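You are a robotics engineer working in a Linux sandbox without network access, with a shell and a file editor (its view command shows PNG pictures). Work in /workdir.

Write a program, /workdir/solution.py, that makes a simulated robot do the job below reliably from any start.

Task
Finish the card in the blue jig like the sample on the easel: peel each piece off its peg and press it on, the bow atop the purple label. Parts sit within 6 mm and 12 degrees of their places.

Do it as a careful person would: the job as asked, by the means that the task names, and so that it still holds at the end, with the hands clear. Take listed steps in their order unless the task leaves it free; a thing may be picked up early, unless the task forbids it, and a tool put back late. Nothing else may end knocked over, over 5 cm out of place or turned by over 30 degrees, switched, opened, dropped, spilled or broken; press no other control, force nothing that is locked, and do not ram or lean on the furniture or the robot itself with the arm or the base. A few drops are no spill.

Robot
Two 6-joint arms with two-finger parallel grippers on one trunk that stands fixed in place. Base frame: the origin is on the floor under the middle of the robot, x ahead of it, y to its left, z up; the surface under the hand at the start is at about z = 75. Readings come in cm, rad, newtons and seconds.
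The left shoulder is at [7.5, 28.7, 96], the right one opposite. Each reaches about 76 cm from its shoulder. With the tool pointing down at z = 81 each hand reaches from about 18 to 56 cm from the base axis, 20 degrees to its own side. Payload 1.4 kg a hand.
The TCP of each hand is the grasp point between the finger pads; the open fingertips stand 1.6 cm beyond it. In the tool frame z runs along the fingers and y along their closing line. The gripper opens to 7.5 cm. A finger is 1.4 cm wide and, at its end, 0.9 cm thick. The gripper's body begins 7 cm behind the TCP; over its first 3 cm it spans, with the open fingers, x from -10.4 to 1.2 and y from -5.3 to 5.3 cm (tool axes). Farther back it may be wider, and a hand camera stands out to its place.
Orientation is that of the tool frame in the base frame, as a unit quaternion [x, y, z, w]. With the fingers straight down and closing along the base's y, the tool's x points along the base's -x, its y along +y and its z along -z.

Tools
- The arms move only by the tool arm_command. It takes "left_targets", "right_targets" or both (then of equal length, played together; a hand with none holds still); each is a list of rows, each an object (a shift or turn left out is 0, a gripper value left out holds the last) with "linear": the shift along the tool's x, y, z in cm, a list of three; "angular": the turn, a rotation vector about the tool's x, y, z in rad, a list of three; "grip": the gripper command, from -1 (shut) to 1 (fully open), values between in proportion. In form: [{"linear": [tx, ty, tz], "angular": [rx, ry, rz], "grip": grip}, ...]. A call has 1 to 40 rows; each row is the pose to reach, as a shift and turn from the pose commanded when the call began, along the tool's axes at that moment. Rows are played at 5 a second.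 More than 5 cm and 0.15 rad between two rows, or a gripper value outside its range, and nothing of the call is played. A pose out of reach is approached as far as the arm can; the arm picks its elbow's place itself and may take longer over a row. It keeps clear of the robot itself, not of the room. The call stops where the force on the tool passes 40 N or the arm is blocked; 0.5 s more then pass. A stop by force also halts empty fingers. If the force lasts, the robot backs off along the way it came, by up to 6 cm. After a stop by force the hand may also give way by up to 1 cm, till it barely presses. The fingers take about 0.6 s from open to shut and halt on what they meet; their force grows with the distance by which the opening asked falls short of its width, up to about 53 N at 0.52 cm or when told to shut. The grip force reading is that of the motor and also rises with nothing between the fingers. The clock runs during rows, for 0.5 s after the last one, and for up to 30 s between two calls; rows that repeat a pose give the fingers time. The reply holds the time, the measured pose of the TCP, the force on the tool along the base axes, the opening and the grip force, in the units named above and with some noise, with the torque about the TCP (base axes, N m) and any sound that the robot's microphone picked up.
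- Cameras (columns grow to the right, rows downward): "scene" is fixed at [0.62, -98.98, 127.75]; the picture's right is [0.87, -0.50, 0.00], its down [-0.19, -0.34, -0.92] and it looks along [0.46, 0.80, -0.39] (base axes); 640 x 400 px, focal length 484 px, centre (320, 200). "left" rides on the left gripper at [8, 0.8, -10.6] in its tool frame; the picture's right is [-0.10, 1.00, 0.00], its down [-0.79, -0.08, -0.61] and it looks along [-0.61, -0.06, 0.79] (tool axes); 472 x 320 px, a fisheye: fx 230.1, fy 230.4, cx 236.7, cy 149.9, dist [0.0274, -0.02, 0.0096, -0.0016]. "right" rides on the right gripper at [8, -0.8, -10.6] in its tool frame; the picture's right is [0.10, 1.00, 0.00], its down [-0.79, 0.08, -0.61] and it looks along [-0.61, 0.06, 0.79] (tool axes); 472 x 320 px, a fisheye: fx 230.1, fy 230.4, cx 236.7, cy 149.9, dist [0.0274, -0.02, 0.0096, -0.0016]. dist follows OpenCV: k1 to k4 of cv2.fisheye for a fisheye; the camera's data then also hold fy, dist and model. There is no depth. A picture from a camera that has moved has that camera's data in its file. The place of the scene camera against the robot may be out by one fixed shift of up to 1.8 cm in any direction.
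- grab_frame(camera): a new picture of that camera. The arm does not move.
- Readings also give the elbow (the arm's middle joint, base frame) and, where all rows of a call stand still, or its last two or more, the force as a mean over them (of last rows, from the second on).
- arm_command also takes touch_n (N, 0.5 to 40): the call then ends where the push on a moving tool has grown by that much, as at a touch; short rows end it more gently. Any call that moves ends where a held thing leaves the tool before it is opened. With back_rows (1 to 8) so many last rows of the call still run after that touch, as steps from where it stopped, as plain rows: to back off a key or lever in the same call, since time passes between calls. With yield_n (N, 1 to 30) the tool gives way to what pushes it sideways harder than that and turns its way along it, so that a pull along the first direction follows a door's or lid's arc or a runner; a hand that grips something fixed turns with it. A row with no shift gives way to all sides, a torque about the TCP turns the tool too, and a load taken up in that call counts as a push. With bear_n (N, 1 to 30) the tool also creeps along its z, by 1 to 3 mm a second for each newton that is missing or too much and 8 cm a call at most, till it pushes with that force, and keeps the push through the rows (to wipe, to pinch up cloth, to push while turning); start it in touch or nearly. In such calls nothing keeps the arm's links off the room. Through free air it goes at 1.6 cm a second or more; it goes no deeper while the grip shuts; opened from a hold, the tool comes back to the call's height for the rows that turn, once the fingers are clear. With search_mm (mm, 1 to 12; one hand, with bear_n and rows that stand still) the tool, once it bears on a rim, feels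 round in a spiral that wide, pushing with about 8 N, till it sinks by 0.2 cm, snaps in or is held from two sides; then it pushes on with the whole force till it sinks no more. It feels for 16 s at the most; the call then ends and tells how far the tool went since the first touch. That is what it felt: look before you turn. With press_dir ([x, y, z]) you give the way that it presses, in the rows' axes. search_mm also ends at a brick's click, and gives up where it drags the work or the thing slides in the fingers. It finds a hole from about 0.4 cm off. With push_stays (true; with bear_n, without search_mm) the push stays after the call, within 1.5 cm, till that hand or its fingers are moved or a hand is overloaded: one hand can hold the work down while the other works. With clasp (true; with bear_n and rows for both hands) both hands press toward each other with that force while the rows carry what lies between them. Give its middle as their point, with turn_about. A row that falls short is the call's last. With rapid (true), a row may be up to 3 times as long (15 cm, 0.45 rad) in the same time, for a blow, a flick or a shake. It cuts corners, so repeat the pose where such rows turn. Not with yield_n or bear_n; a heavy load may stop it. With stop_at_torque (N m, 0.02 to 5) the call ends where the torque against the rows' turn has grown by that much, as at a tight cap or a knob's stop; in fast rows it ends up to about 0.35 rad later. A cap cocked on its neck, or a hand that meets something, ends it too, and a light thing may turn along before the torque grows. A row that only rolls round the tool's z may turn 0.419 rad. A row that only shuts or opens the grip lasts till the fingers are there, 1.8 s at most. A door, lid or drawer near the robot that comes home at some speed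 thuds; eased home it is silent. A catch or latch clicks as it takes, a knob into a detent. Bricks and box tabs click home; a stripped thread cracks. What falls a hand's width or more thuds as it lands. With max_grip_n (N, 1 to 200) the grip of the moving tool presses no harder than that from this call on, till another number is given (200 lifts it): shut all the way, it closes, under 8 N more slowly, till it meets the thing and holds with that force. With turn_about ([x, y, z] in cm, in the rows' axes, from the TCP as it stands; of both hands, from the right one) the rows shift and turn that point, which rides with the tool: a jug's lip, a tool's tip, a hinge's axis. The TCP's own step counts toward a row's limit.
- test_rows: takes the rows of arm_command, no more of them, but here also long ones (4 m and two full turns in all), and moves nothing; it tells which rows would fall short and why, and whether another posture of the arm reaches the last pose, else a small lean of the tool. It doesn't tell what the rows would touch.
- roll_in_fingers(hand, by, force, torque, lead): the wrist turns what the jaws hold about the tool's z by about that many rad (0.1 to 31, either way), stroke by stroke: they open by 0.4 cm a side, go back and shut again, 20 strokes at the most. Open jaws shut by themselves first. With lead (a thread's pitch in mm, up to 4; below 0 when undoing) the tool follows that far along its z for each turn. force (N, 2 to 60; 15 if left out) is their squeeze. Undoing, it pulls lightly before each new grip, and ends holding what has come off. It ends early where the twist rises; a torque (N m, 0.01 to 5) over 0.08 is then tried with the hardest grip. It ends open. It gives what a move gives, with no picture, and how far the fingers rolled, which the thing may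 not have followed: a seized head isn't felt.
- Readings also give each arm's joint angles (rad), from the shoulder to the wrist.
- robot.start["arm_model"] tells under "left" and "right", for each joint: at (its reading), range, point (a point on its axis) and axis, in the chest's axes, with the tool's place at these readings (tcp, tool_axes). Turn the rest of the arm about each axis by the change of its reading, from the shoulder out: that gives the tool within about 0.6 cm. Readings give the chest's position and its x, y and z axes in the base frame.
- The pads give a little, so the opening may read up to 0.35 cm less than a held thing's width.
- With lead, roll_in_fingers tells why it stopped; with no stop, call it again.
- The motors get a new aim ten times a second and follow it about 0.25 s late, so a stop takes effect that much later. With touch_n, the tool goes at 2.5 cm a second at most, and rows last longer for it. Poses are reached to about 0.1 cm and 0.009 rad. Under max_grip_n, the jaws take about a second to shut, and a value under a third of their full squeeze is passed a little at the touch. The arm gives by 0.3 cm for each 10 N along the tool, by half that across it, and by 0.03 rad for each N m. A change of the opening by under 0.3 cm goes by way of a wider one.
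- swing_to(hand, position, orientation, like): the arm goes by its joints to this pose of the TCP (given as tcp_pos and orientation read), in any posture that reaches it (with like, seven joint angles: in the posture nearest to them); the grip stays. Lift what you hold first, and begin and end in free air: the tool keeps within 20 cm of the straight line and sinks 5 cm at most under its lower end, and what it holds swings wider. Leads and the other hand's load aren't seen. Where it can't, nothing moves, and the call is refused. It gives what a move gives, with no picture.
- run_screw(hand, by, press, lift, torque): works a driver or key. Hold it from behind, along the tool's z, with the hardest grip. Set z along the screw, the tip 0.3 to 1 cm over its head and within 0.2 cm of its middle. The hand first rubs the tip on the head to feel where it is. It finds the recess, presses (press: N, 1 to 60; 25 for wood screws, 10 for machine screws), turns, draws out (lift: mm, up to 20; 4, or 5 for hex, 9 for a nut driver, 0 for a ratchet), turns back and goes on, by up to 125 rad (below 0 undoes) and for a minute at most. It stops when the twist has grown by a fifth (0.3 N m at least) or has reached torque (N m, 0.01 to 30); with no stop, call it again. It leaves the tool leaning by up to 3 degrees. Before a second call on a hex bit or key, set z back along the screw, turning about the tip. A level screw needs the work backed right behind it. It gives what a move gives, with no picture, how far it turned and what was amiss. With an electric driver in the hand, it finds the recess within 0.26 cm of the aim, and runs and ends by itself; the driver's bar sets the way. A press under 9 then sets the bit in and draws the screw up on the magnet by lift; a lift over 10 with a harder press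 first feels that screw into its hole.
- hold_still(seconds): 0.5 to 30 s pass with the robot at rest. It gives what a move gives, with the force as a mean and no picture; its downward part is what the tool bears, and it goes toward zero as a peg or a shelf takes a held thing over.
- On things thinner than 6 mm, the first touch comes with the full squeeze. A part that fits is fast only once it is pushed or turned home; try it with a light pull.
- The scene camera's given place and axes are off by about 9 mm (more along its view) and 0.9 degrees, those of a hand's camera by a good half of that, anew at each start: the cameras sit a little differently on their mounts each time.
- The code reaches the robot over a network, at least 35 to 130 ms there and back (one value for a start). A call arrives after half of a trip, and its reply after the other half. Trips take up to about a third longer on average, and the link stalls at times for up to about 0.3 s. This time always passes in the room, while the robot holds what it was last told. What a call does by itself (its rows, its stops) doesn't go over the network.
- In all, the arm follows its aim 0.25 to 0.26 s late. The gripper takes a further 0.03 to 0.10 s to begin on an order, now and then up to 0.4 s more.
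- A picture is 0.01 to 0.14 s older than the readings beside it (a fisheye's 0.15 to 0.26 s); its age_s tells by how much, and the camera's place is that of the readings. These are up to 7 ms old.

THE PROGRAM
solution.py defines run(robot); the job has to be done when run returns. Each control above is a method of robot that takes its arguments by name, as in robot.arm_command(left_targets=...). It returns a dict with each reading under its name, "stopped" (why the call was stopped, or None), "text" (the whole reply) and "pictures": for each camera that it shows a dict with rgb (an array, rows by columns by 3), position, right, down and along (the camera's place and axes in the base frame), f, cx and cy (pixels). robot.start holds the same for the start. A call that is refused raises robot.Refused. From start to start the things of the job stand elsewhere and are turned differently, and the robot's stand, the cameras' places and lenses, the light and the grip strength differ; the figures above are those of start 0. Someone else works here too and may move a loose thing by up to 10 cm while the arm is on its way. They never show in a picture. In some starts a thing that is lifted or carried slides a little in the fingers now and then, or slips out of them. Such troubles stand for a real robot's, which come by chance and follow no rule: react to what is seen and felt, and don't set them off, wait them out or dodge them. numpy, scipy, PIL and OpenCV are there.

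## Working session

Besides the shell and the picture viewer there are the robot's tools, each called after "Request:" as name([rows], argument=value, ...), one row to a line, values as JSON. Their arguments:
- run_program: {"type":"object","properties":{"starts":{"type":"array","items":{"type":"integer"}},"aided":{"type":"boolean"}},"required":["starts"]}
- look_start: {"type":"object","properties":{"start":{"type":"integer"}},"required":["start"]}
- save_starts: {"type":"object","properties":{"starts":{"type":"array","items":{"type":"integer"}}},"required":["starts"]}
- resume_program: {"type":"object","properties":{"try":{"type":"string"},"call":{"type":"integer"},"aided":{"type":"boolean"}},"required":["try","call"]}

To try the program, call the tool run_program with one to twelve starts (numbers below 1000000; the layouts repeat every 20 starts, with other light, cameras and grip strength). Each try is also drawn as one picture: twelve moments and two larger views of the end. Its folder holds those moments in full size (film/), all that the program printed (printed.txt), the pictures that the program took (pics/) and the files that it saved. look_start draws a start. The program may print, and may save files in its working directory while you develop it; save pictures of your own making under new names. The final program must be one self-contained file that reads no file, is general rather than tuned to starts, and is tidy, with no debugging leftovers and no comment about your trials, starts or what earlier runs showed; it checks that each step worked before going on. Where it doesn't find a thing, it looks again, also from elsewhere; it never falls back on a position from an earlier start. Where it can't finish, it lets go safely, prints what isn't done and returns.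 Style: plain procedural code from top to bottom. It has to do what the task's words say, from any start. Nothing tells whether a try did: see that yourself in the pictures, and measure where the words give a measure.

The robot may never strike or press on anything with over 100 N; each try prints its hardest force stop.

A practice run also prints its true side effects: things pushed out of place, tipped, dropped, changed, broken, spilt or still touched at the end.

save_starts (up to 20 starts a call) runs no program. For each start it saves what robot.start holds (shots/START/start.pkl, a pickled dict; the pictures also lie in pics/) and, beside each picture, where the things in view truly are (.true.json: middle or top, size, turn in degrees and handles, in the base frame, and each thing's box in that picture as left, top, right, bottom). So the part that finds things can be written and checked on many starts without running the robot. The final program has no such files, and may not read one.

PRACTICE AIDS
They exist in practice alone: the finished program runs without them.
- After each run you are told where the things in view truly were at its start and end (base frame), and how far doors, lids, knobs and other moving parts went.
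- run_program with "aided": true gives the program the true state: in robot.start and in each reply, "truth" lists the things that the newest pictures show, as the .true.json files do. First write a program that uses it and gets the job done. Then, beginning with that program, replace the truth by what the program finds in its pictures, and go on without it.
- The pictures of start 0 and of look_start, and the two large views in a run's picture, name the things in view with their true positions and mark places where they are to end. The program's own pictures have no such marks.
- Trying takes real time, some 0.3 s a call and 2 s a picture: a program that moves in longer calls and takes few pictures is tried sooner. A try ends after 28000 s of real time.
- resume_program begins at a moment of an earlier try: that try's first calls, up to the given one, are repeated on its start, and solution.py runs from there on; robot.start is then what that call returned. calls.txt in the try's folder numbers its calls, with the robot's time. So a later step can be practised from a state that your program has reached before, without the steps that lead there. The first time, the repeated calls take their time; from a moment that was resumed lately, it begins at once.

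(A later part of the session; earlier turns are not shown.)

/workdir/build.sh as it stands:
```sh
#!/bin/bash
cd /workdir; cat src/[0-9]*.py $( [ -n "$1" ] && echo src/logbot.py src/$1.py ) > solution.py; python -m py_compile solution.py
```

```bash
cd /workdir; cat src/45_pieces.py src/50_survey.py
```

```text
# ---------------------------------------------------------------- the pieces
# A piece's frame lies in the middle of its printed face, with x to its right and y to its top.

def mirrored(half):
    return np.array(half + [(-x, y) for x, y in half[::-1]], float)


BAT = mirrored([(0.15, 0.78), (0.42, 1.25), (0.45, 0.41), (0.76, 0.5), (1.28, 1.22), (1.93, 0.74), (2.21, -0.39),
                (1.79, -0.2), (1.42, -0.78), (1.01, -0.5), (0.64, -1.05), (0.41, -0.92), (0.2, -1.22)])
BOW = mirrored([(0.3, 0.58), (1.5, 0.95), (1.65, 0.95), (1.65, -0.07), (0.7, -0.05), (1.52, -0.52), (1.17, -0.6),
                (1.1, -0.96), (0.35, -0.1)])
BOW_LOOPS = np.c_[mirrored([(0.3, 0.58), (1.5, 0.95), (1.7, 0.95), (1.7, -0.1)]), np.zeros(8)]
BANNER = mirrored([(2.45, 0.79), (2.15, 0), (2.45, -0.79)])

# In the order of work: coloured parts, white border, thickness, height of the face, and place (x, y, on what).
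PIECES = {
    "bat": ({"navy": BAT}, 0.17, 0.4, 0.4, (2.04, -1.89, [])),
    "banner": ({"orange": BANNER}, 0.03, 0.4, 0.4, (2.04, -4.84, [])),
    "pumpkin": ({"orange": oval(0, -1.58, 1.72, 1.14), "lilac": oval(-0.09, 0.29, 1.27, 0.84),
                 "green": oval(0, 1.62, 0.87, 0.64)}, 0.18, 0.4, 0.4, (-2.66, -3.16, [])),
    "moon": ({"yellow": oval(0, 0, 2.93, 2.93)}, 0.02, 0.4, 0.4, (0.16, 3.19, [])),
    "label": ({"purple": oval(0, 0, 1.78, 1.78)}, 0.02, 0.4, 0.4, (0.56, 2.9, ["moon"])),
    "bow": ({"dark": BOW}, 0.05, 0.8, 0.28, (0.56, 3.83, ["moon", "label"]))}
ROUND = ("moon", "label")
# Only the bow, held across its knot or a loop, is narrower than this.
KNOT = 1.4

# Where the others can be gripped: the turn of the closing line from the piece's y (degrees), a point on it, and a cost.
GRIPS = {"pumpkin": [(90, 0, -1.4, 0.4), (0, 0.05, 1.4, 0.6)], "bat": [(90, 0, -0.1, 0), (0, 0, 0, 0)],
         "banner": [(0, 0, 0, 0), (0, -1.2, 0, 0.4), (0, 1.2, 0, 0.4), (90, 0, 0, 0)],
         "bow": [(90, 0, 0.3, 0), (0, 0, 0, 0.8)]}

# Lettering that tells which way up a piece lies: top left corner, cell size (below 0 for dark ink), and ink.
LETTERING = {
    "label": ((-1.0, 0.2), 0.08, [
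        "                          ",
        "   ...            .+      ",
        "  .+++           .#+.     ",
        " .++++.          +#+      ",
        " .+++..... .  ...##+.     ",
        " .+#++###+++++#+####++..  ",
        ".+..+##################+. ",
        ".#+.+##++######+##++###+. ",
        " ++.+#+......+.......##.  ",
        " ....++             .++   ",
        "     ..             ...   ",
        "                          ",
        "              ...         ",
        "              +#.         ",
        "         .   .##.         ",
        "        ...  +#+   .      ",
        "  .....++.++.###..++++.   ",
        " .++++#+#++#####++#####.  ",
        " .+##+++#+#############.  ",
        " .+++...++++++...++.+++   ",
        "                          "]),
    "banner": ((-1.8, 0.24), -0.06, [
        "                           ..             ...                ",
        " ... .... .++. .+.  ..   .++++......+....++##+.+++..++...+.  ",
        " .++.+++..+##+.+++ .++. .+#++#++++++##++++###++###+.+##++#+  ",
        " .#####+.+###+.+#+ .++...#+..+#+########++###++###..+#####+  ",
        " .######++####++#+ .++..+#+..+#++#######+++#+.+##+..+#####+  ",
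        " .##++##+#####++#+..+#+.+#+++++.+#######+.+#++++#++.+#####+  ",
        " .++..+++#+++#++##+++#++.+##+++..+#+++#+..+#+..+#+..++.+##+  ",
        "  ... ..........++++.+.. ..++.   .......  .++.........  .+.  ",
        "                 ..                                          "])}


def touched(rim, angle, offset):
    """Where the two fingers meet a rim, along a closing line."""
    local = rim @ spin(np.radians(angle))
    span = local[np.abs(local[:, 0] - offset) < 0.7, 1]
    return np.array([span.min(), span.max()]) if len(span) else np.full(2, np.nan)


def grips_of(name, outline, makeshift):
    """Frames with y along a closing line, and for each the piece's width there and a cost.

    With makeshift 1 any two nearly parallel sides will do, with makeshift 2 any line near the piece's middle."""
    if name == "bow":
        outline = np.c_[BOW, np.zeros(len(BOW))] if makeshift == 2 else BOW_LOOPS
    rim, grips = along_rim(outline, 0.05), []
    ways = [(angle, 0, 0) for angle in range(0, 180, 15)] if name in ROUND else \
        [(angle + skew, spin(np.radians(angle + skew))[:2, 0] @ (x, y), cost + (skew / 9) ** 2)
         for angle, x, y, cost in GRIPS[name] for skew in (0, -7, 7, -14, 14)]
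    if makeshift == 1:
        for angle, offset in product(range(0, 180, 5), np.arange(-1.2, 1.3, 0.4)):
            low, high = (touched(rim, angle, offset + 0.45) - touched(rim, angle, offset - 0.45)) / 0.9
            if abs(high - low) < 0.6 and abs(high + low) < 2.0:
                ways.append((angle, offset, 1 + 8 * abs(high - low) + 2 * abs(high + low) + 2 * abs(offset)))
    if makeshift == 2:
        ways += [(angle, offset, AWKWARD + 15 * abs(offset)) for angle in range(0, 180, 8) for offset in np.arange(-1, 1.1, 0.2)]
    for angle, offset, cost in ways:
        span = touched(rim, angle, offset)
        grips += [(flat(0, 0, 0, np.radians(angle)) @ flat(offset, span.mean(), 0, half), np.ptp(span), cost)
                  for half in (0, np.pi)]
    return [np.array(column) for column in zip(*grips)]


def new_piece(name):
    parts, border, thick, face, (x, y, base) = PIECES[name]
    grid = lattice(*2 * [np.linspace(-3.6, 3.6, 73)])
    depth = {colour: np.array([[cv2.pointPolygonTest(np.float32(outline), (p[0], p[1]), True) for p in row]
                               for row in grid], np.float32) for colour, outline in parts.items()}
    corners = np.concatenate([*parts.values(), [(0.1, 2.75), (1.6, -0.28)] if name == "pumpkin" else [(0, 0)]])
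    hull = cv2.convexHull(np.float32(corners[:, None] + oval(0, 0, border, border)).reshape(-1, 2))
    hull = cv2.approxPolyDP(hull, 0.02, True)[:, 0]
    outline = np.c_[hull, np.zeros(len(hull))]
    goal = flat(x, y, PLATES[0][3] + sum(PIECES[below][2] for below in base) + face)
    return {"name": name, "grid": grid, "depth": depth, "outline": outline, "thick": thick, "face": face, "base": base,
            "goal": goal, "pose": None, "last": None, "pressed": False, "stuck": False,
            "hemmed": False, "tries": 0, "setbacks": 0, "failed": [], "waits": [], "refuted": []}


def colour_maps(w, view):
    """For each colour, how surely each pixel shows it; under "table", which pixels count."""
    if "maps" not in view:
        tints = tint(cv2.GaussianBlur(view["image"], (0, 0), 0.5))
        odds = np.array([np.exp(-((tints - tint(np.minimum(view["gain"] * rgb, 255))) ** 2).sum(-1) / 0.02)
                         for rgb in COLOURS.values()])
        maps = dict(zip(COLOURS, odds / (odds.sum(0) + 1e-3)))
        view["maps"] = dict(maps, dark=maps["black"] + maps["card"], navy=maps["navy"] + 0.7 * maps["black"],
                            table=np.float32(table_pixels(w, view)))
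    return view["maps"]


def spot(w, view, piece, middle, reach, avoid):
    """The best match of a piece in the view, in a level area round a middle: score (up to 1) and pose."""
    maps = colour_maps(w, view)
    points = lattice(*(np.arange(m - r - 3.6, m + r + 3.7, 0.2) for m, r in zip(middle, reach)), middle[2])
    pixels = project(view, view["camera"], points)
    shown = sample(maps["table"], pixels)
    planes = {colour: sample(maps[colour], pixels) for colour in piece["depth"]}
    places = points[18:-18, 18:-18]
    allowed = height_at(w["fixed"], places) == height_at(w["ground"], places)
    for point in avoid:
        allowed &= np.linalg.norm(places[..., :2] - point, axis=-1) > 1.8
    best = (-1.0, None)
    for yaw in [0] if piece["name"] in ROUND else np.arange(0, 360, 12):
        score, turning = 0, cv2.getRotationMatrix2D((36, 36), -yaw, 1)
        for colour, depth in piece["depth"].items():
            depth = cv2.warpAffine(depth, turning, (73, 73), borderValue=-1)[::2, ::2]
            inside, ring = np.float32(depth > 0), np.float32((depth < -0.1) & (depth > -0.7))
            score += cv2.matchTemplate(planes[colour] * shown, inside / inside.sum(), cv2.TM_CCORR)
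            score -= cv2.matchTemplate(planes[colour] * (0.8 + 0.7 * shown), ring / ring.sum(), cv2.TM_CCORR)
        _, value, _, (column, row) = cv2.minMaxLoc(score * allowed / len(planes))
        if value > best[0]:
            best = (value, flat(*places[row, column], np.radians(yaw)))
    return best


def fit_piece(w, views, piece, prior, spread, blurs=(0.3, 0.12)):
    """The pose that lays a piece on its colours in all the views; spread is the prior's, in the piece's axes.

    Also gives, for each view, the share of the piece's rim that is in sight and how well that part matches."""
    x, spread = np.zeros(7), np.array(spread) * [1, 1, 0.01 if piece["name"] in ROUND else 1, 1, 1, 1]
    for blur in blurs:
        terms, step = [], 1 + (blur > 0.2)
        for view in views:
            maps = colour_maps(w, view)
            sigma = 0.8 * blur * view["f"] / np.linalg.norm(view["camera"][:3, 3] - prior[:3, 3])
            table = cv2.GaussianBlur(maps["table"], (0, 0), sigma)
            for colour, depth in piece["depth"].items():
                rim = np.abs(depth[::step, ::step]) < 2 * blur + 0.1
                points = piece["grid"][::step, ::step][rim]
                seen = cv2.GaussianBlur(maps[colour] * maps["table"], (0, 0), sigma) / (table + 1e-3)
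                pixels = project(view, view["camera"], carry(prior @ nudge(np.eye(4), x[:6]), points)[None])
                terms.append((view, seen, points, depth[::step, ::step][rim], sample(table, pixels)[0] > 0.7))

        def misses(x):
            T = prior @ nudge(np.eye(4), x[:6])
            return [shown * (map_coordinates(seen, project(view, view["camera"], carry(T, points)).T[::-1], order=1)
                             - ndtr((depth + x[6]) / blur)) for view, seen, points, depth, shown in terms]

        x = least_squares(lambda x: np.r_[0.25 * soft(np.concatenate(misses(x)), 0.3), x / [*spread, 0.05]], x,
                          max_nfev=12).x
    sums = np.array([(len(term[4]), term[4].sum(), (miss ** 2).sum()) for term, miss in zip(terms, misses(x))])
    total, shown, wrong = sums.reshape(len(views), -1, 3).sum(1).T
    return prior @ nudge(np.eye(4), x[:6]), shown / total, 1 - (wrong + 1) / (0.4 * shown + 1)


def lettering_match(view, piece, poses):
    """How well the lettering matches the view (-1 to 1) at each of the poses, allowing for small shifts."""
    (left, top), cell, rows = LETTERING[piece["name"]]
    ink = np.float32([[np.sign(cell) * " .+#".index(c) for c in row] for row in rows])
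    points = lattice(left + abs(cell) * np.arange(-2, ink.shape[1] + 2), top - abs(cell) * np.arange(-2, len(ink) + 2))
    green = np.ascontiguousarray(view["image"][..., 1])
    patches = [sample(green, project(view, view["camera"], points @ T[:3, :3].T + T[:3, 3])) for T in poses]
    return np.array([cv2.matchTemplate(patch, ink, cv2.TM_CCOEFF_NORMED).max() for patch in patches])

# ---------------------------------------------------------------- looking round

def park(w, hand):
    travel(w, hand, inv(w["station"]) @ pose(pointing_down(0.0), [32, 38 * HANDS[hand], TABLE_Z + 22]))
    w["at_work"].discard(hand)


def take_turn(w, hand):
    """Clear the other hand away before this one works."""
    for other in w["at_work"] - {hand}:
        park(w, other)
    w["at_work"].add(hand)


def look_at(w, point, distance, earlier=(), way=-UP):
    """Look at a point from the best viewpoint of either hand, well aside from earlier views. Gives the view or None."""
    yaw, lean, ahead, aside = combinations(np.radians(np.arange(0, 360, 15)), LEANS, [0.26, 0.45], [-0.35, 0, 0.35])
    R = pointing_down(yaw, lean)
    sight = (R @ turn(np.c_[aside, -ahead, 0 * ahead]))[:, :, 2]
    eye, options = point - distance * sight, []
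    lines = point - np.multiply.outer(np.arange(2, distance), sight)
    cost = 3 * (np.maximum(0, np.arccos(sight @ way) - 0.35) + ahead + np.abs(aside))
    cost += 4 * (lines[..., 2] < height_at(w["wide"], lines)).any(0)
    cost += sum(weight * ~in_sight(w, eye, point - [0, beyond, 0]) for beyond, weight in [(0, 20), (0.8, 4), (1.6, 2)])
    for view in earlier:
        line = point - view["camera"][:3, 3]
        cost += 10 * np.maximum(0, 0.6 - np.arccos(np.clip(sight @ line / np.linalg.norm(line), -1, 1)))
    for hand in HANDS:
        poses = pose(R, eye - R @ w["mount"][hand][:3, 3])
        turning = np.arccos(np.clip(R[:, :, 1] @ tips(w, hand)[:3, 1], -1, 1))
        total = cost + effort(w, hand, poses) + blindness(w, hand, poses) + 0.25 * turning + 1.5 * (hand not in w["at_work"])
        total[headroom(w, poses, hand) < 1.2] = np.inf
        options.append((total.min(), hand, poses[total.argmin()]))
    total, hand, goal = min(options, key=lambda option: option[0])
    if total == np.inf:
        return None
    take_turn(w, hand)
    travel(w, hand, goal)
    return look(w, hand)


def fitted_station(w, views):
    """The card's frame in the base frame, such that the fingertips were where the motors read them."""
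    read = np.array([read_tips(w, v["hand"], v["q"])[0][:3, 3] for v in views])
    seen = np.array([v["tips"][:3, 3] for v in views])
    a, b = ((p - p.mean(0)) @ [1, 1j, 0] for p in (read, seen))
    yaw = np.angle((a * b.conj()).sum() + np.exp(1j * heading(w["station"])))
    return flat(*(read.mean(0) - spin(yaw) @ seen.mean(0) - SAG * UP), yaw)


def find_station(w):
    """Calibrate both cameras and find the card's frame. Gives the pictures taken, or None."""
    views = [as_view(w, hand, w["start"]) for hand in HANDS]
    for stops in FIRST_LOOKS:
        for hand, side in HANDS.items():
            for x, y, yaw in stops:
                glide(w, hand, pose(pointing_down(side * yaw), [x, side * y, TABLE_Z + 21]), 4.0)
                rest(w, hand)
                views.append(snap(w, hand))
        if not all([calibrate_mount(w, hand, [v for v in views if v["hand"] == hand]) for hand in HANDS]):
            continue
        guesses = [guess_station(w, view) for view in views]
        order = np.argsort([-guess[0] for guess in guesses])
        w["station"], first = guesses[order[0]][1], views[order[0]]
        if place_view(w, first)["agree"] >= 200:
            for _ in range(2):
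                w["station"] = fitted_station(w, [v for v in views if v.get("agree", 0) >= 100])
                w["fit"] = {hand: blank_fit() for hand in HANDS}
                for index in order:
                    place_view(w, views[index])
            if all(w["fit"][hand]["views"] for hand in HANDS):
                return views
        w["station"], w["fit"] = np.eye(4), {hand: blank_fit() for hand in HANDS}
    return None


def easel_match(w, views, easels):
    """For each pose of the easel, how well the views show the sample on it (up to 1)."""
    rim = along_rim(box(*PLATES[0][2]), 1.0)
    marks = [("yellow", 0.4, oval(*PIECES["moon"][4][:2], 2.6, 2.6)[::4], 0.4),
             ("orange", 0.4, oval(*PIECES["banner"][4][:2], 1.8, 0.5)[::4], 0.2),
             ("dark", 0.0, 0.88 * rim, 0.4), ("dark", 0.0, 1.08 * rim, -0.4)]
    face, score = easels @ pose(turn([SAMPLE_SLOPE, 0, 0]), SAMPLE_MIDDLE), 0
    for colour, height, points, weight in marks:
        points, seen, shown = carry(face, np.c_[points, np.full(len(points), height)]), 0, 2
        for view in views:
            pixels = project(view, view["camera"], points)
            seen += sample(cv2.GaussianBlur(colour_maps(w, view)[colour], (0, 0), 2) * view["free"], pixels).sum(1)
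            shown += sample(view["free"], pixels).sum(1)
        score += weight * seen / shown
    return score


def find_easel(w):
    """Find where the easel stands, so that the hands can work beside it."""
    views, best = [], np.array([-17.0, 3.0, -0.1])
    for way in [(0, 0.45, -0.89), (0.2, 0.3, -0.93), (-0.3, 0.5, -0.81), (0, 0.1, -0.99)]:
        views += filter(None, [look_at(w, np.array([*best[:2], 7.0]), 24, way=np.array(way))])
        found = np.array([-18.0, 5.0, -0.1])
        for step, counts in [(1.0, (8, 14, 10)), (0.25, (4, 4, 4))]:
            offsets = np.stack(np.meshgrid(*(np.arange(-n, n + 1) for n in counts)), -1).reshape(-1, 3)
            x, y, yaw = (found + step * offsets * [1, 1, 0.08]).T
            match = easel_match(w, views, flat(x, y, 0, yaw))
            found = np.c_[x, y, yaw][np.argmax(match)]
        if np.max(match) > 0.2 and np.linalg.norm(found - best) < 1.0:
            w["easel"] = flat(found[0], found[1], 0, found[2])
            break
        best = found
    draw_maps(w)


def new_world(robot):
    return {"robot": robot, "start": robot.start, "reading": robot.start, "station": np.eye(4), "mount": {},
            "edges": station_edges(), "fit": {hand: blank_fit() for hand in HANDS}, "easel": None, "load": {},
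            "at_work": set(HANDS), "searched": {}, "pieces": {name: new_piece(name) for name in PIECES}}
```

```bash
cd /workdir; cat src/60_find.py src/70_plan.py
```

```text
# ---------------------------------------------------------------- finding the pieces

LOOSE, LEVEL = (0.3, 0.3, 0.3, 1.0, 1.0, 1.0), (1e-4, 1e-4, 0.3, 0.6, 0.6, 1e-3)


def upright(views, piece, T):
    """The pose turned so that the piece's lettering reads right."""
    if piece["name"] not in LETTERING:
        return T
    poses = T @ flat(0, 0, 0, np.radians(np.arange(0, 360, 2 if piece["name"] in ROUND else 180)))
    return poses[sum(lettering_match(view, piece, poses) for view in views).argmax()]


def bedded(w, views, piece, T):
    """The pose, raised out of what is under the piece, and laid flat if the piece lies on level ground."""
    rings = along_rim(piece["outline"], 0.3) * np.linspace(0, 1.15, 9)[:, None, None]
    firm = obstacles(w, piece, loose=False)
    for _ in range(2):
        underside = carry(T, rings[:7] - piece["face"] * UP)
        sunk = np.percentile(height_at(firm, underside) - underside[..., 2], 93)
        if 0.05 < sunk < 1.5:
            T = fit_piece(w, views, piece, raised(T, sunk + 0.05), (0.05, 0.05, 0.3, 0.6, 0.6, 0.01))[0]
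    around = height_at(obstacles(w, piece), carry(T, rings))
    under = around[:7]
    level, borne = under.max() + piece["face"], np.mean(under > under.max() - 0.05)
    height, tilt = T[2, 3] - level, np.arccos(min(T[2, 2], 1))
    alone = np.ptp(around) < 0.05 and abs(height) < 0.8
    doubt, most = (0.45, 0.4) if piece["name"] == "bow" else (0.35 if borne > 0.9 else 0.12, 0.16)
    if alone or height > 1.0 or (borne > 0.5 and -0.3 < height < most and tilt < doubt):
        return fit_piece(w, views, piece, flat(T[0, 3], T[1, 3], level, heading(T)), LEVEL)[0]
    return T


def recognise(w, views, piece, areas, avoid=()):
    """The pose of a piece from all the views that show it within the areas (middle, reach), and those views."""
    pumpkin = w["pieces"]["pumpkin"]["pose"]
    if piece["name"] == "banner" and pumpkin is not None:
        avoid = [*avoid, carry(pumpkin, np.array([[0, -1.5, 0]]))[0, :2]]
    spots = [(*spot(w, view, piece, *area, avoid), view) for view in views for area in areas]
    fits = [fit_piece(w, [view], piece, T, LOOSE[:5] + (0.3,))
            for score, T, view in sorted(spots, key=lambda found: -found[0])[:3] if score > 0.3]
    for T, shown, match in sorted(fits, key=lambda fit: -fit[2][0]):
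        if shown[0] > 0.5 and match[0] > 0.8 and all(np.linalg.norm(T[:2, 3] - point) > 1.3 for point in avoid):
            T, shown, match = fit_piece(w, views, piece, T, LOOSE)
            good = [v for v, s, m in zip(views, shown, match) if s > 0.5 and m > 0.8]
            if good and len(good) < len(views):
                T = fit_piece(w, good, piece, T, LOOSE)[0]
            if good:
                return upright(good, piece, bedded(w, good, piece, T)), good
    return None, []


def find_missing(w, views):
    """Look through the views for the pieces whose places are not known. The bare, dark card could pass for the bow."""
    areas = [((20, 6, 0.7), (32, 19)), ((22, 0, PEG_TOP + 0.4), (9, 6))]
    card = lattice(np.linspace(-4.5, 4.5, 7), np.linspace(-6, 6, 9))[..., :2].reshape(-1, 2)
    bare = card[np.linalg.norm(card - PIECES["moon"][4][:2], axis=1) > 4]
    for piece in reversed(w["pieces"].values()):
        if piece["pose"] is None:
            avoid = piece["refuted"] + list(bare) * (piece["name"] == "bow")
            piece["pose"] = recognise(w, views, piece, areas, avoid)[0]
    redraw(w)
    return all(piece["pose"] is not None for piece in w["pieces"].values())


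def search(w):
    """Look where the missing pieces were last seen, and then all over, until every piece is found."""
    views = []
    for x, y in [p["last"] for p in w["pieces"].values() if p["pose"] is None and p["last"]] + SURVEY:
        view = look_at(w, np.array([x, y, 0.0]), 24, w["searched"].setdefault((x, y), []))
        if view:
            w["searched"][x, y].append({"camera": view["camera"]})
            views.append(view)
            if find_missing(w, views[-2:]):
                return True
    for piece in w["pieces"].values():
        piece["refuted"].clear()
    return False


def lose(piece):
    piece.update(last=tuple(piece["pose"][:2, 3].round()), pose=None, pressed=False)


def keep_track(w, views, but):
    """Forget the places of pieces that the views show to be gone, and look for them in the same views."""
    for piece in w["pieces"].values():
        if piece is not but and piece["pose"] is not None and not piece["pressed"]:
            T, shown, match = fit_piece(w, views, piece, piece["pose"], LOOSE)
            if (match[shown > 0.5] > 0.8).sum() > 1:
                piece["pose"] = bedded(w, views, piece, T)
            elif (shown > 0.8).any() and not (match > 0.7).any():
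                lose(piece)
    find_missing(w, views)


def measure(w, piece):
    """Measure a piece from two sides. False if it is not where it was thought to be."""
    point, views, found = piece["pose"][:3, 3], [], None
    for _ in range(4):
        view = look_at(w, point, 17.5, views)
        if view is None:
            break
        views.append(view)
        found, good = recognise(w, views, piece, [(point, (3, 3))])
        if len(good) > 1 or (not good and len(views) > 1):
            break
        point = point if found is None else found[:3, 3]
    if views:
        lose(piece)
        piece["pose"] = found
        piece["refuted"] = [] if found is not None else [*piece["refuted"], point[:2]]
        keep_track(w, views[-2:], piece)
    return found is not None


# ---------------------------------------------------------------- planning a grasp

def rise(heights, poses, gaps):
    """How far the poses must rise for the fingers to be free at all these gaps."""
    return np.max([-clearance(heights, poses, finger_points(g)).min(-1) for g in gaps], 0).clip(0)


def grasps(piece, at, heights, makeshift=0):
    """The ways to grip a piece at a pose; with makeshift, also the poorer ones that a tight spot may call for."""
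    frames, widths, costs = grips_of(piece["name"], piece["outline"], makeshift)
    leans = np.radians(np.arange(-24, 37, 4)) if makeshift else LEANS
    index, lean, along, spare = combinations(np.arange(len(frames)), leans, [1, 0] if at[2, 2] < 0.995 else [1], [1.3, 0.7])
    frames, width = at @ frames[index], widths[index]
    slope = np.arcsin(frames[:, 2, 1])
    R = spin(np.arctan2(-frames[:, 0, 1], frames[:, 1, 1])) @ turn(np.outer(slope * along, [1, 0, 0])) @ pointing_down(0, lean)
    corner = 0.45 * np.clip(lean / 0.35, -1, 1)
    underside = frames[:, :3, 3] - piece["face"] * at[:3, 2]
    sink = np.where(width < KNOT, -0.22, -0.05) if piece["name"] == "bow" else np.full(len(width), 0.2)
    poses = pose(R, underside - corner[:, None] * R[:, :, 0] - sink[:, None] * UP)
    skewed = width / 2 * np.abs(np.sin(slope)) * (1 - along)
    poses[:, 2, 3] -= skewed
    opening = np.minimum(width + spare, FULL_GAP)
    lift = rise(heights, poses, [opening, width])
    poses[:, 2, 3] += lift
    bite = min(piece["thick"], 0.62) + sink - np.maximum(0, lift - 0.2 * np.abs(np.sin(lean)))
    cost = costs[index] + 3 * np.abs(lean) + 14 * lean ** 2 + 1.0 * (spare < 1) + 12 * np.maximum(0, 0.4 - bite)
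    ledge = rise(heights, raised(poses, -0.25), [width]) - rise(heights, raised(poses, -0.25), [opening + 1])
    cost += 3 * skewed + 2 * np.abs(slope) + 12 * ledge.clip(0)
    ways = {"pose": poses, "width": width, "opening": opening, "grounded": lift > 0.15, "cost": cost}
    return {key: values[bite > 0.24] for key, values in ways.items()}


def releases(w, hand, held, width, places, heights):
    """For each hold (the piece in the tool's axes) and each place: the tool's pose, the fall left, and the cost."""
    poses = places @ inv(held)[:, None]
    width = np.broadcast_to(width[:, None], poses.shape[:2])
    fall = rise(heights, poses, [width, width + 0.7])
    poses[..., 2, 3] += fall
    return poses, fall, effort(w, hand, poses) + 4 * fall + 20 * np.maximum(0, fall - 0.6)


def wobble(width):
    """A cost for bringing the bow to its goal by the knot, where it can turn between the pads."""
    return 6.0 * (width < KNOT)


def goals(piece):
    return piece["goal"] @ flat(0, 0, 0, np.radians(np.arange(0, 360, 20 if piece["name"] == "moon" else 360)))


def waiting_places(w, piece, heights):
    """Free, level places beside the card where a piece can be gripped anew, and the cost of going on from each."""
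    points = lattice(np.arange(9, 42.0), np.arange(-9, 19.0)).reshape(-1, 3)
    points = points[np.argsort(np.linalg.norm(carry(w["station"], points)[:, :2] - [36, 0], axis=1))]
    places = flat(points[:, :1], points[:, 1:2], 0, np.radians(np.arange(0, 360, 30)))
    rim = along_rim(piece["outline"], 0.6)
    rim *= 1 + 0.7 / np.linalg.norm(rim, axis=1)[:, None]
    around = height_at(heights, carry(places, np.concatenate([0.3 * rim, 0.7 * rim, rim])))
    places[..., 2, 3] = around.max(-1) + piece["face"]
    free, chosen = (np.ptp(around, axis=-1) < 0.05) & (around.max(-1) < 0.7), []
    for i in np.flatnonzero(free.sum(1) > 3):
        if len(chosen) < 14 and all(np.linalg.norm(points[i] - points[j]) > 3.5 for j in chosen):
            chosen.append(i)
    places = places[chosen][free[chosen]]
    level = flat(0, 0, piece["face"])
    ways = grasps(piece, level, np.zeros(MAP_SHAPE))
    held, onward = inv(ways["pose"]) @ level, 14 + 0.1 * places[:, 0, 3]
    for hand in HANDS:
        cost = ways["cost"] + wobble(ways["width"]) + releases(w, hand, held, ways["width"], goals(piece), heights)[2].min(1)
        order = [i for i in np.argsort(cost) if cost[i] < 12 and ways["opening"][i] > ways["width"][i] + 1][:30]
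        if order and len(places):
            poses = places @ inv(held[order])[:, None]
            cramped = rise(heights, poses, [ways[key][order, None] + np.zeros(len(places)) for key in ("opening", "width")])
            onward = np.minimum(onward, (cost[order, None] + effort(w, hand, poses) + 20 * cramped).min(0))
    for earlier in piece["waits"]:
        miss = difference(places, earlier)
        onward += 3 + 10 * ((np.linalg.norm(miss[:, 3:], axis=1) < 3) & (np.abs(miss[:, 2]) < 0.4))
    return places, onward


def best_delivery(w, piece, options, heights, ready):
    """Among options (hand, holds, widths, costs), the cheapest way to the goal or else to a waiting place."""
    best = {"cost": np.inf}
    for final in (True, False) if ready else (False,):
        if best["cost"] < 7:
            break
        places, onward = (goals(piece), 0) if final else waiting_places(w, piece, heights)
        for hand, held, width, cost in options:
            order = np.argsort(cost)[:5000 // max(1, len(places))]
            order = order[cost[order] < np.inf]
            if len(order) and len(places):
                poses, fall, total = releases(w, hand, held[order], width[order], places, heights)
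                total += cost[order, None] + onward + (wobble(width[order, None]) if final else 4)
                total[fall > (0.75 if final else 1.5)] = np.inf
                i, j = np.unravel_index(total.argmin(), total.shape)
                if total[i, j] < best["cost"]:
                    best = {"cost": total[i, j], "hand": hand, "index": order[i], "place": places[j], "final": final,
                            "fall": fall[i, j]}
    return best if best["cost"] < np.inf else None


def retrial(piece, hand, poses):
    """A cost for poses like those from which this hand has failed at the piece."""
    cost = np.zeros(len(poses))
    for failed_hand, failed in piece["failed"]:
        angle, distance = np.linalg.norm(difference(poses, failed).reshape(-1, 2, 3), axis=2).T
        cost += (hand == failed_hand) * (2 * ((angle < 0.4) & (distance < 1.5)) + 2 * ((angle < 0.06) & (distance < 0.3)))
    return cost


def choose_grasp(w, piece, ready):
    """The hand and the grasp that bring a piece nearest to its goal, or None."""
    heights, found = widened(obstacles(w, piece), 0.15), []
    for makeshift, fair in enumerate((11, 20, np.inf)):
        ways, options = grasps(piece, piece["pose"], heights, makeshift), []
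        for hand in HANDS if len(ways["cost"]) else []:
            cost = ways["cost"] + effort(w, hand, ways["pose"]) + 0.5 * blindness(w, hand, ways["pose"])
            cost += retrial(piece, hand, ways["pose"])
            options.append((hand, inv(ways["pose"]) @ piece["pose"], ways["width"], cost))
        best = best_delivery(w, piece, options, heights, ready)
        if best:
            found.append({key: values[best["index"]] for key, values in ways.items()} | best)
            if best["cost"] < fair:
                break
    return min(found, key=lambda grasp: grasp["cost"], default=None)
```

```bash
cd /workdir; cat src/80_act.py src/logbot.py src/deep.py src/dev.py; cat /tmp/s.sh
```

```text
# ---------------------------------------------------------------- taking, laying and pressing

def lift(w, hand, height, step=0.6):
    return glide(w, hand, above(w, hand, tips(w, hand), height), step)


def back_off(w, hand):
    """Rise clear of the work and open the hand."""
    w["load"].pop(hand, None)
    lift(w, hand, 3.2)
    set_gap(w, hand, FULL_GAP)


def touch_down(w, hand, goal, beyond=0.0):
    """Sink to a pose, or that far beyond it, until the tool bears on something. Gives how far above the pose it rests."""
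    for attempt in range(6):
        stopped = glide(w, hand, raised(goal, -0.1 - min(beyond, 0.15 * attempt)), 0.2)
        height, push = tips(w, hand)[2, 3] - goal[2, 3], bearing(w, hand)
        if stopped or height < 0.02 - beyond or push > (3.5 if height < 0.15 else 8):
            break
    return height


def ease_off(w, hand):
    """Take the arm's weight off whatever the tool bears on."""
    for _ in range(3):
        if bearing(w, hand) > 2.5:
            lift(w, hand, 0.03 * bearing(w, hand))


def hover_over(w, hand, piece, grasp):
    """Come down over a piece in stages, aiming anew at each. Gives the grasp's pose, or None if the piece is not there."""
    goal = grasp["pose"]
    if not travel(w, hand, above(w, hand, goal, 3.2)):
        return None
    set_gap(w, hand, grasp["opening"])
    for height in (1.5, 0.8):
        view = look(w, hand)
        T, shown, match = fit_piece(w, [view], piece, piece["pose"], LEVEL)
        if match[0] > 0.75 and shown[0] > 0.5 and np.linalg.norm(T[:3, 3] - piece["pose"][:3, 3]) < 0.6:
            goal, piece["pose"] = T @ inv(piece["pose"]) @ goal, T
        elif in_sight(w, view["camera"][:3, 3], piece["pose"][:3, 3], 1.0):
            return None
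        glide(w, hand, above(w, hand, goal, height), 0.6)
    return goal if settle(w, hand, above(w, hand, goal, 0.7)) else None


def load_points(piece, held):
    return carry(held, piece["outline"] * [[[1]], [[0.5]]] - piece["face"] * UP).reshape(-1, 3)


def in_hand(w, hand, piece, held):
    """The held piece in the tool's axes, as the hand's camera sees it; None if it is gone.

    A bow that is held across its knot or a loop lies square to the pads."""
    view = look(w, hand)
    if not holds(w, hand):
        return None
    squared = piece["name"] == "bow" and gap(w, hand) < KNOT
    if squared:
        pivot = inv(held)[:3, 3] * [1, 1, 0]
        held = held @ flat(*pivot, np.arctan(-held[1, 0] / held[1, 1])) @ flat(*-pivot)
    spread = (0.03, 0.03, 0.003 if squared else 0.3, 0.6, 0.6, 0.03)
    T, shown, match = fit_piece(w, [view], piece, view["tips"] @ held, spread, (0.5, 0.25, 0.12))
    if piece["name"] == "label":
        T = upright([view], piece, T)
    if match[0] > 0.7:
        held = inv(view["tips"]) @ T
    w["load"][hand] = load_points(piece, held)
    return held


def card_rim_seen(w, view):
    """How many points of the card's rim the view shows where they belong."""
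    rim = w["edges"][(w["edges"][:, 6:9] == COLOURS["card"]).all(1)]
    return locate_camera(dict(w, edges=rim), view, view["camera"], (1e-3, 0.02), (4, 3))[1]


def peel(w, hand, piece):
    """Twist a gripped piece off the card. False, with the card back in the jig, if the card keeps coming along."""
    seated, start = card_rim_seen(w, look(w, hand)), tips(w, hand)
    for twist in (0.12, 0.25):
        for angle in (twist, -twist, 0.0):
            glide(w, hand, piece["pose"] @ flat(0, 0, 0, angle) @ inv(piece["pose"]) @ start)
        lift(w, hand, 1.0, 0.4)
        if card_rim_seen(w, look(w, hand)) >= 0.45 * seated:
            piece["stuck"] = False
            return True
        settle(w, hand, raised(start, 0.35))
        touch_down(w, hand, start)
        ease_off(w, hand)
    return False


def pick(w, piece, grasp):
    """Grip a piece and lift it. Gives its pose in the tool's axes, or None."""
    hand, least = grasp["hand"], 0.5 * grasp["width"] if grasp["cost"] < AWKWARD else 0.6
    take_turn(w, hand)
    goal = hover_over(w, hand, piece, grasp)
    if goal is not None and touch_down(w, hand, goal, 0.5 * grasp["grounded"]) < 0.3:
        ease_off(w, hand)
        gripped = not set_gap(w, hand, 0, GRIP_N) and least < gap(w, hand) < grasp["width"] + 0.5
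        start = tips(w, hand)
        if gripped and (not piece["stuck"] or peel(w, hand, piece)):
            held = inv(start) @ piece["pose"]
            w["load"][hand] = load_points(piece, held)
            glide(w, hand, above(w, hand, start, 2.2), 0.4)
            held = in_hand(w, hand, piece, held)
            if held is not None:
                return held
        elif gap(w, hand) > 0.6:
            set_gap(w, hand, gap(w, hand) + 0.8)
    piece["failed"].append((hand, grasp["pose"]))
    piece["setbacks"] += 1
    back_off(w, hand)
    return None


def put_down(w, hand, piece, held, way):
    """Carry the piece to a place, set it down there and let go. False if it could not be brought there."""
    place = raised(way["place"], way["fall"])
    if not travel(w, hand, above(w, hand, place @ inv(held), 2.0)):
        return False
    for height in (1.0, 0.55):
        held = in_hand(w, hand, piece, held)
        if held is None:
            return False
        glide(w, hand, above(w, hand, place @ inv(held), height), 0.5)
    if not settle(w, hand, above(w, hand, place @ inv(held), 0.5)):
        return False
    touch_down(w, hand, raised(place @ inv(held), 0.12))
    ease_off(w, hand)
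    set_gap(w, hand, gap(w, hand) + 0.8)
    piece.update(pose=raised(tips(w, hand) @ held, -way["fall"]), stuck=way["final"])
    piece["waits"] += [place] * (not way["final"])
    return True


def move_piece(w, piece, ready):
    """Take a piece to its goal if it is ready for it and in reach, or else to a waiting place.

    A bow that lies aslant shifts as it is gripped, so it is first laid flat."""
    ready = ready and (piece["name"] != "bow" or piece["pose"][2, 2] > 0.99)
    grasp = choose_grasp(w, piece, ready)
    if grasp is None or (grasp["cost"] > AWKWARD and not piece["hemmed"]):
        piece["hemmed"] = True
        piece["setbacks"] += 2
        return
    held, hand = pick(w, piece, grasp), grasp["hand"]
    if held is None:
        return
    origin = piece["pose"]
    piece.update(pose=None, hemmed=False, failed=[])
    redraw(w)
    heights = widened(obstacles(w), 0.15)
    option = (hand, held[None], np.array([gap(w, hand) + 0.1]), np.zeros(1))
    ways = [best_delivery(w, piece, [option], heights, ready), {"place": origin, "fall": 0.0, "final": False}]
    if not any(way and holds(w, hand) and put_down(w, hand, piece, held, way) for way in ways) and holds(w, hand):
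        touch_down(w, hand, raised(tips(w, hand), 0.3 - headroom(w, tips(w, hand), hand)))
        set_gap(w, hand, gap(w, hand) + 0.8)
    if piece["pose"] is None:
        T = tips(w, hand) @ held
        piece["pose"] = flat(T[0, 3], T[1, 3], height_at(heights, T[:3, 3]) + piece["face"], heading(T))
    back_off(w, hand)
    redraw(w)


def misplacement(piece):
    """How far a piece is from its goal: cm and degrees."""
    miss = difference(piece["pose"], piece["goal"])
    return np.linalg.norm(miss[3:]), np.degrees(np.linalg.norm(miss[:2 if piece["name"] == "moon" else 3]))


def press(w, piece):
    """Press a piece on with the shut fingertips. True if they bore on it."""
    yaw, lean = combinations(np.radians(np.arange(0, 360, 15)), LEANS[1:-1])
    R, top = pointing_down(yaw, lean), piece["pose"][:3, 3] + (piece["thick"] - piece["face"]) * UP
    poses = pose(R, top - 0.6 * np.clip(lean / 0.2, -1, 1)[:, None] * R[:, :, 0])
    costs = {hand: 6 * np.abs(lean) + 20 * rise(widened(w["fixed"], 0.15), poses, [0.1]) + effort(w, hand, poses)
             + retrial(piece, hand, poses) + 2 * (hand not in w["at_work"]) for hand in HANDS}
    hand = min(HANDS, key=lambda hand: costs[hand].min())
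    goal, bore = poses[costs[hand].argmin()], False
    if costs[hand].min() > 20:
        return False
    take_turn(w, hand)
    if travel(w, hand, above(w, hand, goal, 2.5)):
        look(w, hand)
        set_gap(w, hand, 0.1, 10)
        glide(w, hand, above(w, hand, goal, 1.0), 0.6)
        if settle(w, hand, above(w, hand, goal, 0.6)) and touch_down(w, hand, goal, 0.5) < 0.35:
            piece["stuck"] = True
            stopped = command(w, hand, [{}] * 20, bear_n=PRESS_N, press_dir=(tips(w, hand)[:3, :3].T @ -UP).tolist())
            bore = not stopped and bearing(w, hand) > 8 and is_at(w, hand, goal, 0.8, 0.2)
        back_off(w, hand)
    piece["failed"] += [(hand, goal)] * (not bore)
    return bore


def overlap(piece, at, margin, other):
    """The corners of the area that the other piece shares with the piece, laid at a pose and widened by a margin."""
    rim = carry(at, piece["outline"])[:, None, :2] + oval(0, 0, margin, margin)
    outline = carry(other["pose"], other["outline"])[:, :2]
    area, corners = cv2.intersectConvexConvex(cv2.convexHull(np.float32(rim).reshape(-1, 2)), np.float32(outline))
    return corners[:, 0] if area > 0.1 else None


def lies_on(upper, lower):
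    shared = overlap(lower, lower["pose"], 0.0, upper)
    if shared is None:
        return False
    tops = [T[2, 3] - (shared.mean(0) - T[:2, 3]) @ T[:2, 2] / T[2, 2] for T in (upper["pose"], lower["pose"])]
    return tops[0] > tops[1] + 0.15


def next_piece(w):
    """The piece to work on, and whether its goal is ready for it."""
    pieces = w["pieces"]
    loose = [p for p in pieces.values() if not p["pressed"] and p["pose"] is not None and p["tries"] < TRIES]
    due = [p for p in loose if all(pieces[name]["pressed"] for name in p["base"])]
    if not due:
        return None, False
    piece = min(due, key=lambda p: p["setbacks"] // 2)
    for step in range(len(loose)):
        others = [p for p in loose if p is not piece]
        on_goal = [p for p in others if overlap(piece, piece["goal"], 1.2, p) is not None and misplacement(piece)[0] > 0.5]
        beside = [p for p in others if overlap(piece, piece["pose"], 3.0, p) is not None and not p["hemmed"]]
        blocking = [p for p in others if lies_on(p, piece)] + on_goal * (step == 0) + beside * piece["hemmed"]
        if not blocking:
            break
        piece = blocking[0]
    return piece, any(p is piece for p in due) and not on_goal


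def lay_pieces(w):
    """Bring the pieces to their places and press them on, as long as there is one to work on."""
    vain_searches = 0
    while True:
        if any(piece["pose"] is None for piece in w["pieces"].values()) and vain_searches < 2:
            vain_searches += not search(w)
        piece, ready = next_piece(w)
        if piece is None:
            return
        piece["tries"] += 1
        if measure(w, piece):
            distance, angle = misplacement(piece)
            if ready and distance < 0.44 and angle < 9.5:
                piece["pressed"] = press(w, piece)
            else:
                move_piece(w, piece, ready)


def check_card(w):
    """Look the pressed pieces over again; those out of place are to be done anew. True if all are in place."""
    views = []
    for _ in range(2):
        views += filter(None, [look_at(w, np.array([0, 0.5, 1.2]), 21, views)])
    for piece in w["pieces"].values():
        if piece["pressed"] and views:
            T, shown, match = fit_piece(w, views, piece, piece["pose"], LEVEL)
            piece["pose"] = upright(views, piece, T)
            distance, angle = misplacement(piece)
            piece["pressed"] = distance < 0.53 and angle < 11 and all(w["pieces"][name]["pressed"] for name in piece["base"])
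            if match.max() < 0.6:
                lose(piece)
    return all(piece["pressed"] for piece in w["pieces"].values())


def finish_card(w):
    """Lay the pieces, and go once more over those that the fingers have since worked beside."""
    for _ in range(4):
        lay_pieces(w)
        if check_card(w):
            for name in ("bat", "banner", "pumpkin"):
                press(w, w["pieces"][name])
            if check_card(w):
                return


def run(robot):
    w = new_world(robot)
    if find_station(w):
        draw_maps(w)
        find_easel(w)
        finish_card(w)
        for hand in sorted(w["at_work"]):
            park(w, hand)
    left = [name for name, piece in w["pieces"].items() if not piece["pressed"]]
    print("Not done: " + ", ".join(left) if left else "All six pieces are pressed on in their places.")

import pickle, sys, time, functools, traceback
NAMES={'moon':'moon sticker','label':'round label sticker','pumpkin':'pumpkin sticker','bat':'bat sticker','banner':'banner sticker','bow':'ribbon bow','easel':'sample easel'}
np.set_printoptions(precision=2,suppress=True,linewidth=220)
def say(*a):
    with open('log.txt','a') as f: print(*a,file=f)
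def show(T):
    if T is None: return 'None'
    return '(%.2f %.2f %.2f y%.0f t%.0f)'%(*T[:3,3],np.degrees(heading(T)),np.degrees(np.arccos(min(1,abs(T[2,2])))))
class LogBot:
    def __init__(s,robot):
        s.r=robot; s.truth={}; s.n=0; s.upd(robot.start); s.w=None
    def upd(s,r):
        for t in r.get('truth') or []: s.truth[t['name']]=t
    def true(s,n):
        t=s.truth.get(NAMES[n]); c=s.truth.get('bare black card')
        if not t or not c: return ''
        p=np.array(t['centre'])-c['centre']
        return 'true(%.1f %.1f %.1f y%.0f t%.0f)'%(-p[1],p[0],t['centre'][2]-75,(t['yaw']+270)%360-180,t['tilt'])
    def __getattr__(s,k): return getattr(s.r,k)
    def grab_frame(s,**k):
        r=s.r.grab_frame(**k); s.n+=1; s.upd(r); return r
    def hold_still(s,**k):
        r=s.r.hold_still(**k); s.n+=1; return r
    def arm_command(s,**k):
        r=s.r.arm_command(**k); s.n+=1; s.upd(r); h='left' if 'left_targets' in k else 'right'; rows=k[h+'_targets']
        extra=[l for l in r['text'].split('\n') if l and not l.startswith(('left_','right_','t:','chest','left joints','right joints','truth','head pan','stops so'))]
        q=np.array(r[h+'_joint angles']); T=true_tips(s.w,h,q)[0] if s.w else np.eye(4)
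        say('    #%d'%s.n,h[0],'n%d'%len(rows),np.array(rows[-1].get('linear',[])),*['%s=%s'%(a[:5],b) for a,b in k.items() if 'targets' not in a and 'dir' not in a],'->',show(T),'F',np.round(r.get(h+'_mean force',r[h+'_contact_force'])).astype(int),'gap',r[h+'_finger_gap'],r[h+'_gripper_force'],(r['stopped'] or '')[:40],str(extra)[:200] if extra else '')
        return r
def wrap(name,before=None,after=None):
    f=globals()[name]
    def g(*a,**k):
        if before: before(*a,**k)
        r=f(*a,**k)
        if after: after(r,*a,**k)
        return r
    globals()[name]=g
VIEWS=[]
def _view(v,w,*a):
    v['n']=w['robot'].n
    say('   look #%d'%v['n'],v['hand'][0],'agree %d/%d'%(v['agree'],v['enough']),show(v['tips']),'rest',w['fit'][v['hand']]['rest']*[57,57,57,1,1,1])
    VIEWS.append({k:(x.astype(np.uint8) if k=='free' else x) for k,x in v.items() if k not in('image','maps')})
_new=new_world
def new_world(robot):
    global WORLD
    bot=LogBot(robot); WORLD=w=_new(bot); bot.w=w; return w
wrap('look',None,_view)
wrap('find_station',None,lambda r,w:say('STATION',show(w['station']),r and [v['agree'] for v in r]))
wrap('find_easel',None,lambda r,w:say('EASEL',show(w['easel']),w['robot'].true('easel')))
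wrap('search',lambda w:say('SEARCH',[n for n,p in w['pieces'].items() if p['pose'] is None]),lambda r,w:[say('  found',n,show(p['pose']),w['robot'].true(n)) for n,p in w['pieces'].items() if not p['pressed']])
wrap('measure',None,lambda r,w,p:say('MEASURE',p['name'],'try',p['tries'],r,show(p['pose']),w['robot'].true(p['name']),'miss %.2f %.0f'%misplacement(p) if r else '','#%d'%w['robot'].n))
wrap('choose_grasp',None,lambda g,w,p,ready:say('GRASP',p['name'],'ready',ready,g and '%s cost %.1f final %d fall %.2f w %.1f/%.1f lean %d %s'%(g['hand'],g['cost'],g['final'],g['fall'],g['width'],g['opening'],np.degrees(np.arcsin(-g['pose'][2,0])),show(g['pose']))))
wrap('hover_over',None,lambda r,w,h,p,g:say('  hover',show(r),show(p['pose']),w['robot'].true(p['name'])))
wrap('card_rim_seen',None,lambda r,*a:say('  rim',r))
wrap('peel',None,lambda r,*a:say('PEEL',r))
wrap('touch_down',None,lambda r,*a:say('  touch %.2f'%r))
wrap('in_hand',None,lambda r,w,h,p,held:say('  held',show(held),'->',show(r),'gap',gap(w,h),'at',show(None if r is None else tips(w,h)@r),w['robot'].true(p['name'])))
wrap('pick',None,lambda r,w,p,g:say('PICK',p['name'],'ok' if r is not None else 'FAILED','#%d'%w['robot'].n))
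wrap('put_down',lambda w,h,p,held,way:say('  put to',show(way['place']),'fall %.2f'%way['fall']),lambda r,w,h,p,*a:say('PUT',p['name'],'ok' if r else 'FAILED',show(p['pose']),'#%d'%w['robot'].n))
wrap('press',None,lambda r,w,p:say('PRESS',p['name'],r,'#%d'%w['robot'].n))
wrap('travel',None,lambda r,w,h,g:r or say('  TRAVEL FAILED',h,show(g)))
wrap('check_card',None,lambda r,w:[say('CHECK',n,p['pressed'],show(p['pose']),w['robot'].true(n)) for n,p in w['pieces'].items()])
_fit=fit_piece
def fit_piece(w,views,piece,prior,spread,*a):
    r=_fit(w,views,piece,prior,spread,*a)
    if spread[0]<0.1 and len(views)==1: say('   fit',piece['name'],show(r[0]),r[1],r[2])
    return r
_run=run
def run(robot):
    t0=time.time()
    try: _run(robot)
    except BaseException: say('CRASH',traceback.format_exc()); raise
    finally:
        w=WORLD; say('END calls',w['robot'].n,'t',w['reading']['t'],'real %.0f'%(time.time()-t0))
        pickle.dump(dict(views=VIEWS,**{k:w[k] for k in ('station','mount','fit','easel')},start={k:v for k,v in robot.start.items() if k!='pictures'}),open('views.pkl','wb'))
def finish_card(w):
    search(w); p=w['pieces']['bow']
    if p['pose'] is None: return
    if not measure(w,p): return
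    hand='left'; take_turn(w,hand)
    G=pose(pointing_down(-np.pi/2,np.radians(-14)),[17.75,-9.95,0.3])
    say('push',slab_push(w,hand,joints_for(w,hand,G)[0]), 'read',read_tips(w,hand,joints_for(w,hand,G)[0])[0][:3,3])
    travel(w,hand,above(w,hand,G,3.2)); set_gap(w,hand,3.2); look(w,hand)
    glide(w,hand,above(w,hand,G,1.5),0.6); look(w,hand); glide(w,hand,above(w,hand,G,0.8),0.6)
    for dy in (0,):
        here=read_tips(w,hand,joints(w,hand))[0]@flat(0,0,-TIP); rows=[]
        for dy in np.arange(0.9,-1.1,-0.15):
            T=inv(here)@read_tips(w,hand,joints_for(w,hand,flat(0,dy,0)@G)[0])[0]@flat(0,0,-TIP)
            rows.append({'linear':T[:3,3].tolist(),'angular':rotation_vector(T[:3,:3]).tolist()})
        say(w['robot'].test_rows(left_targets=rows)['text'][:700])
    touch_down(w,hand,G); touch_down(w,hand,G); ease_off(w,hand)
    say('read',read_tips(w,hand,joints(w,hand))[0][:3,3])
    set_gap(w,hand,0,GRIP_N)
    glide(w,hand,above(w,hand,tips(w,hand),2.2),0.4); look(w,hand)
    say('RESULT',gap(w,hand),w['robot'].true('bow'))
    if gap(w,hand)>0.3:
        glide(w,hand,pose(pointing_down(-np.pi/2,np.radians(-14)),[18,0,4]),1.0); look(w,hand)
        say('RESULT',gap(w,hand),w['robot'].true('bow'),show(tips(w,hand)))

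#!/bin/bash
# short summary of runs
for d in "$@"; do echo "== $d"; grep -E '^(GRASP|PICK|PUT|PRESS|PEEL|SEARCH|CRASH|END|MEASURE.*False)' $d/log.txt | awk '
/^GRASP/{ if($5=="None") printf "[%s nograsp] ",$2; else printf "[%s %s c%s f%s l%s] ",$2,substr($5,1,1),$7,$9,$15; next}
/^PICK/{ if($3!="ok") printf "PICKFAIL%s ",$4; next}
/^PUT/{ if($3!="ok") printf "PUTFAIL%s ",$NF; next}
/^PRESS/{ printf "%s ",($3=="True"?"P":"PRESSFAIL" $4); next}
/^MEASURE/{ printf "lost(%s)%s ",$2,$NF; next}
{ printf "%s ",$0 }'; echo; done
```

```bash
cd /workdir; cp -r src /tmp/src_041; ./build.sh dev
```

```text
(no output)
```

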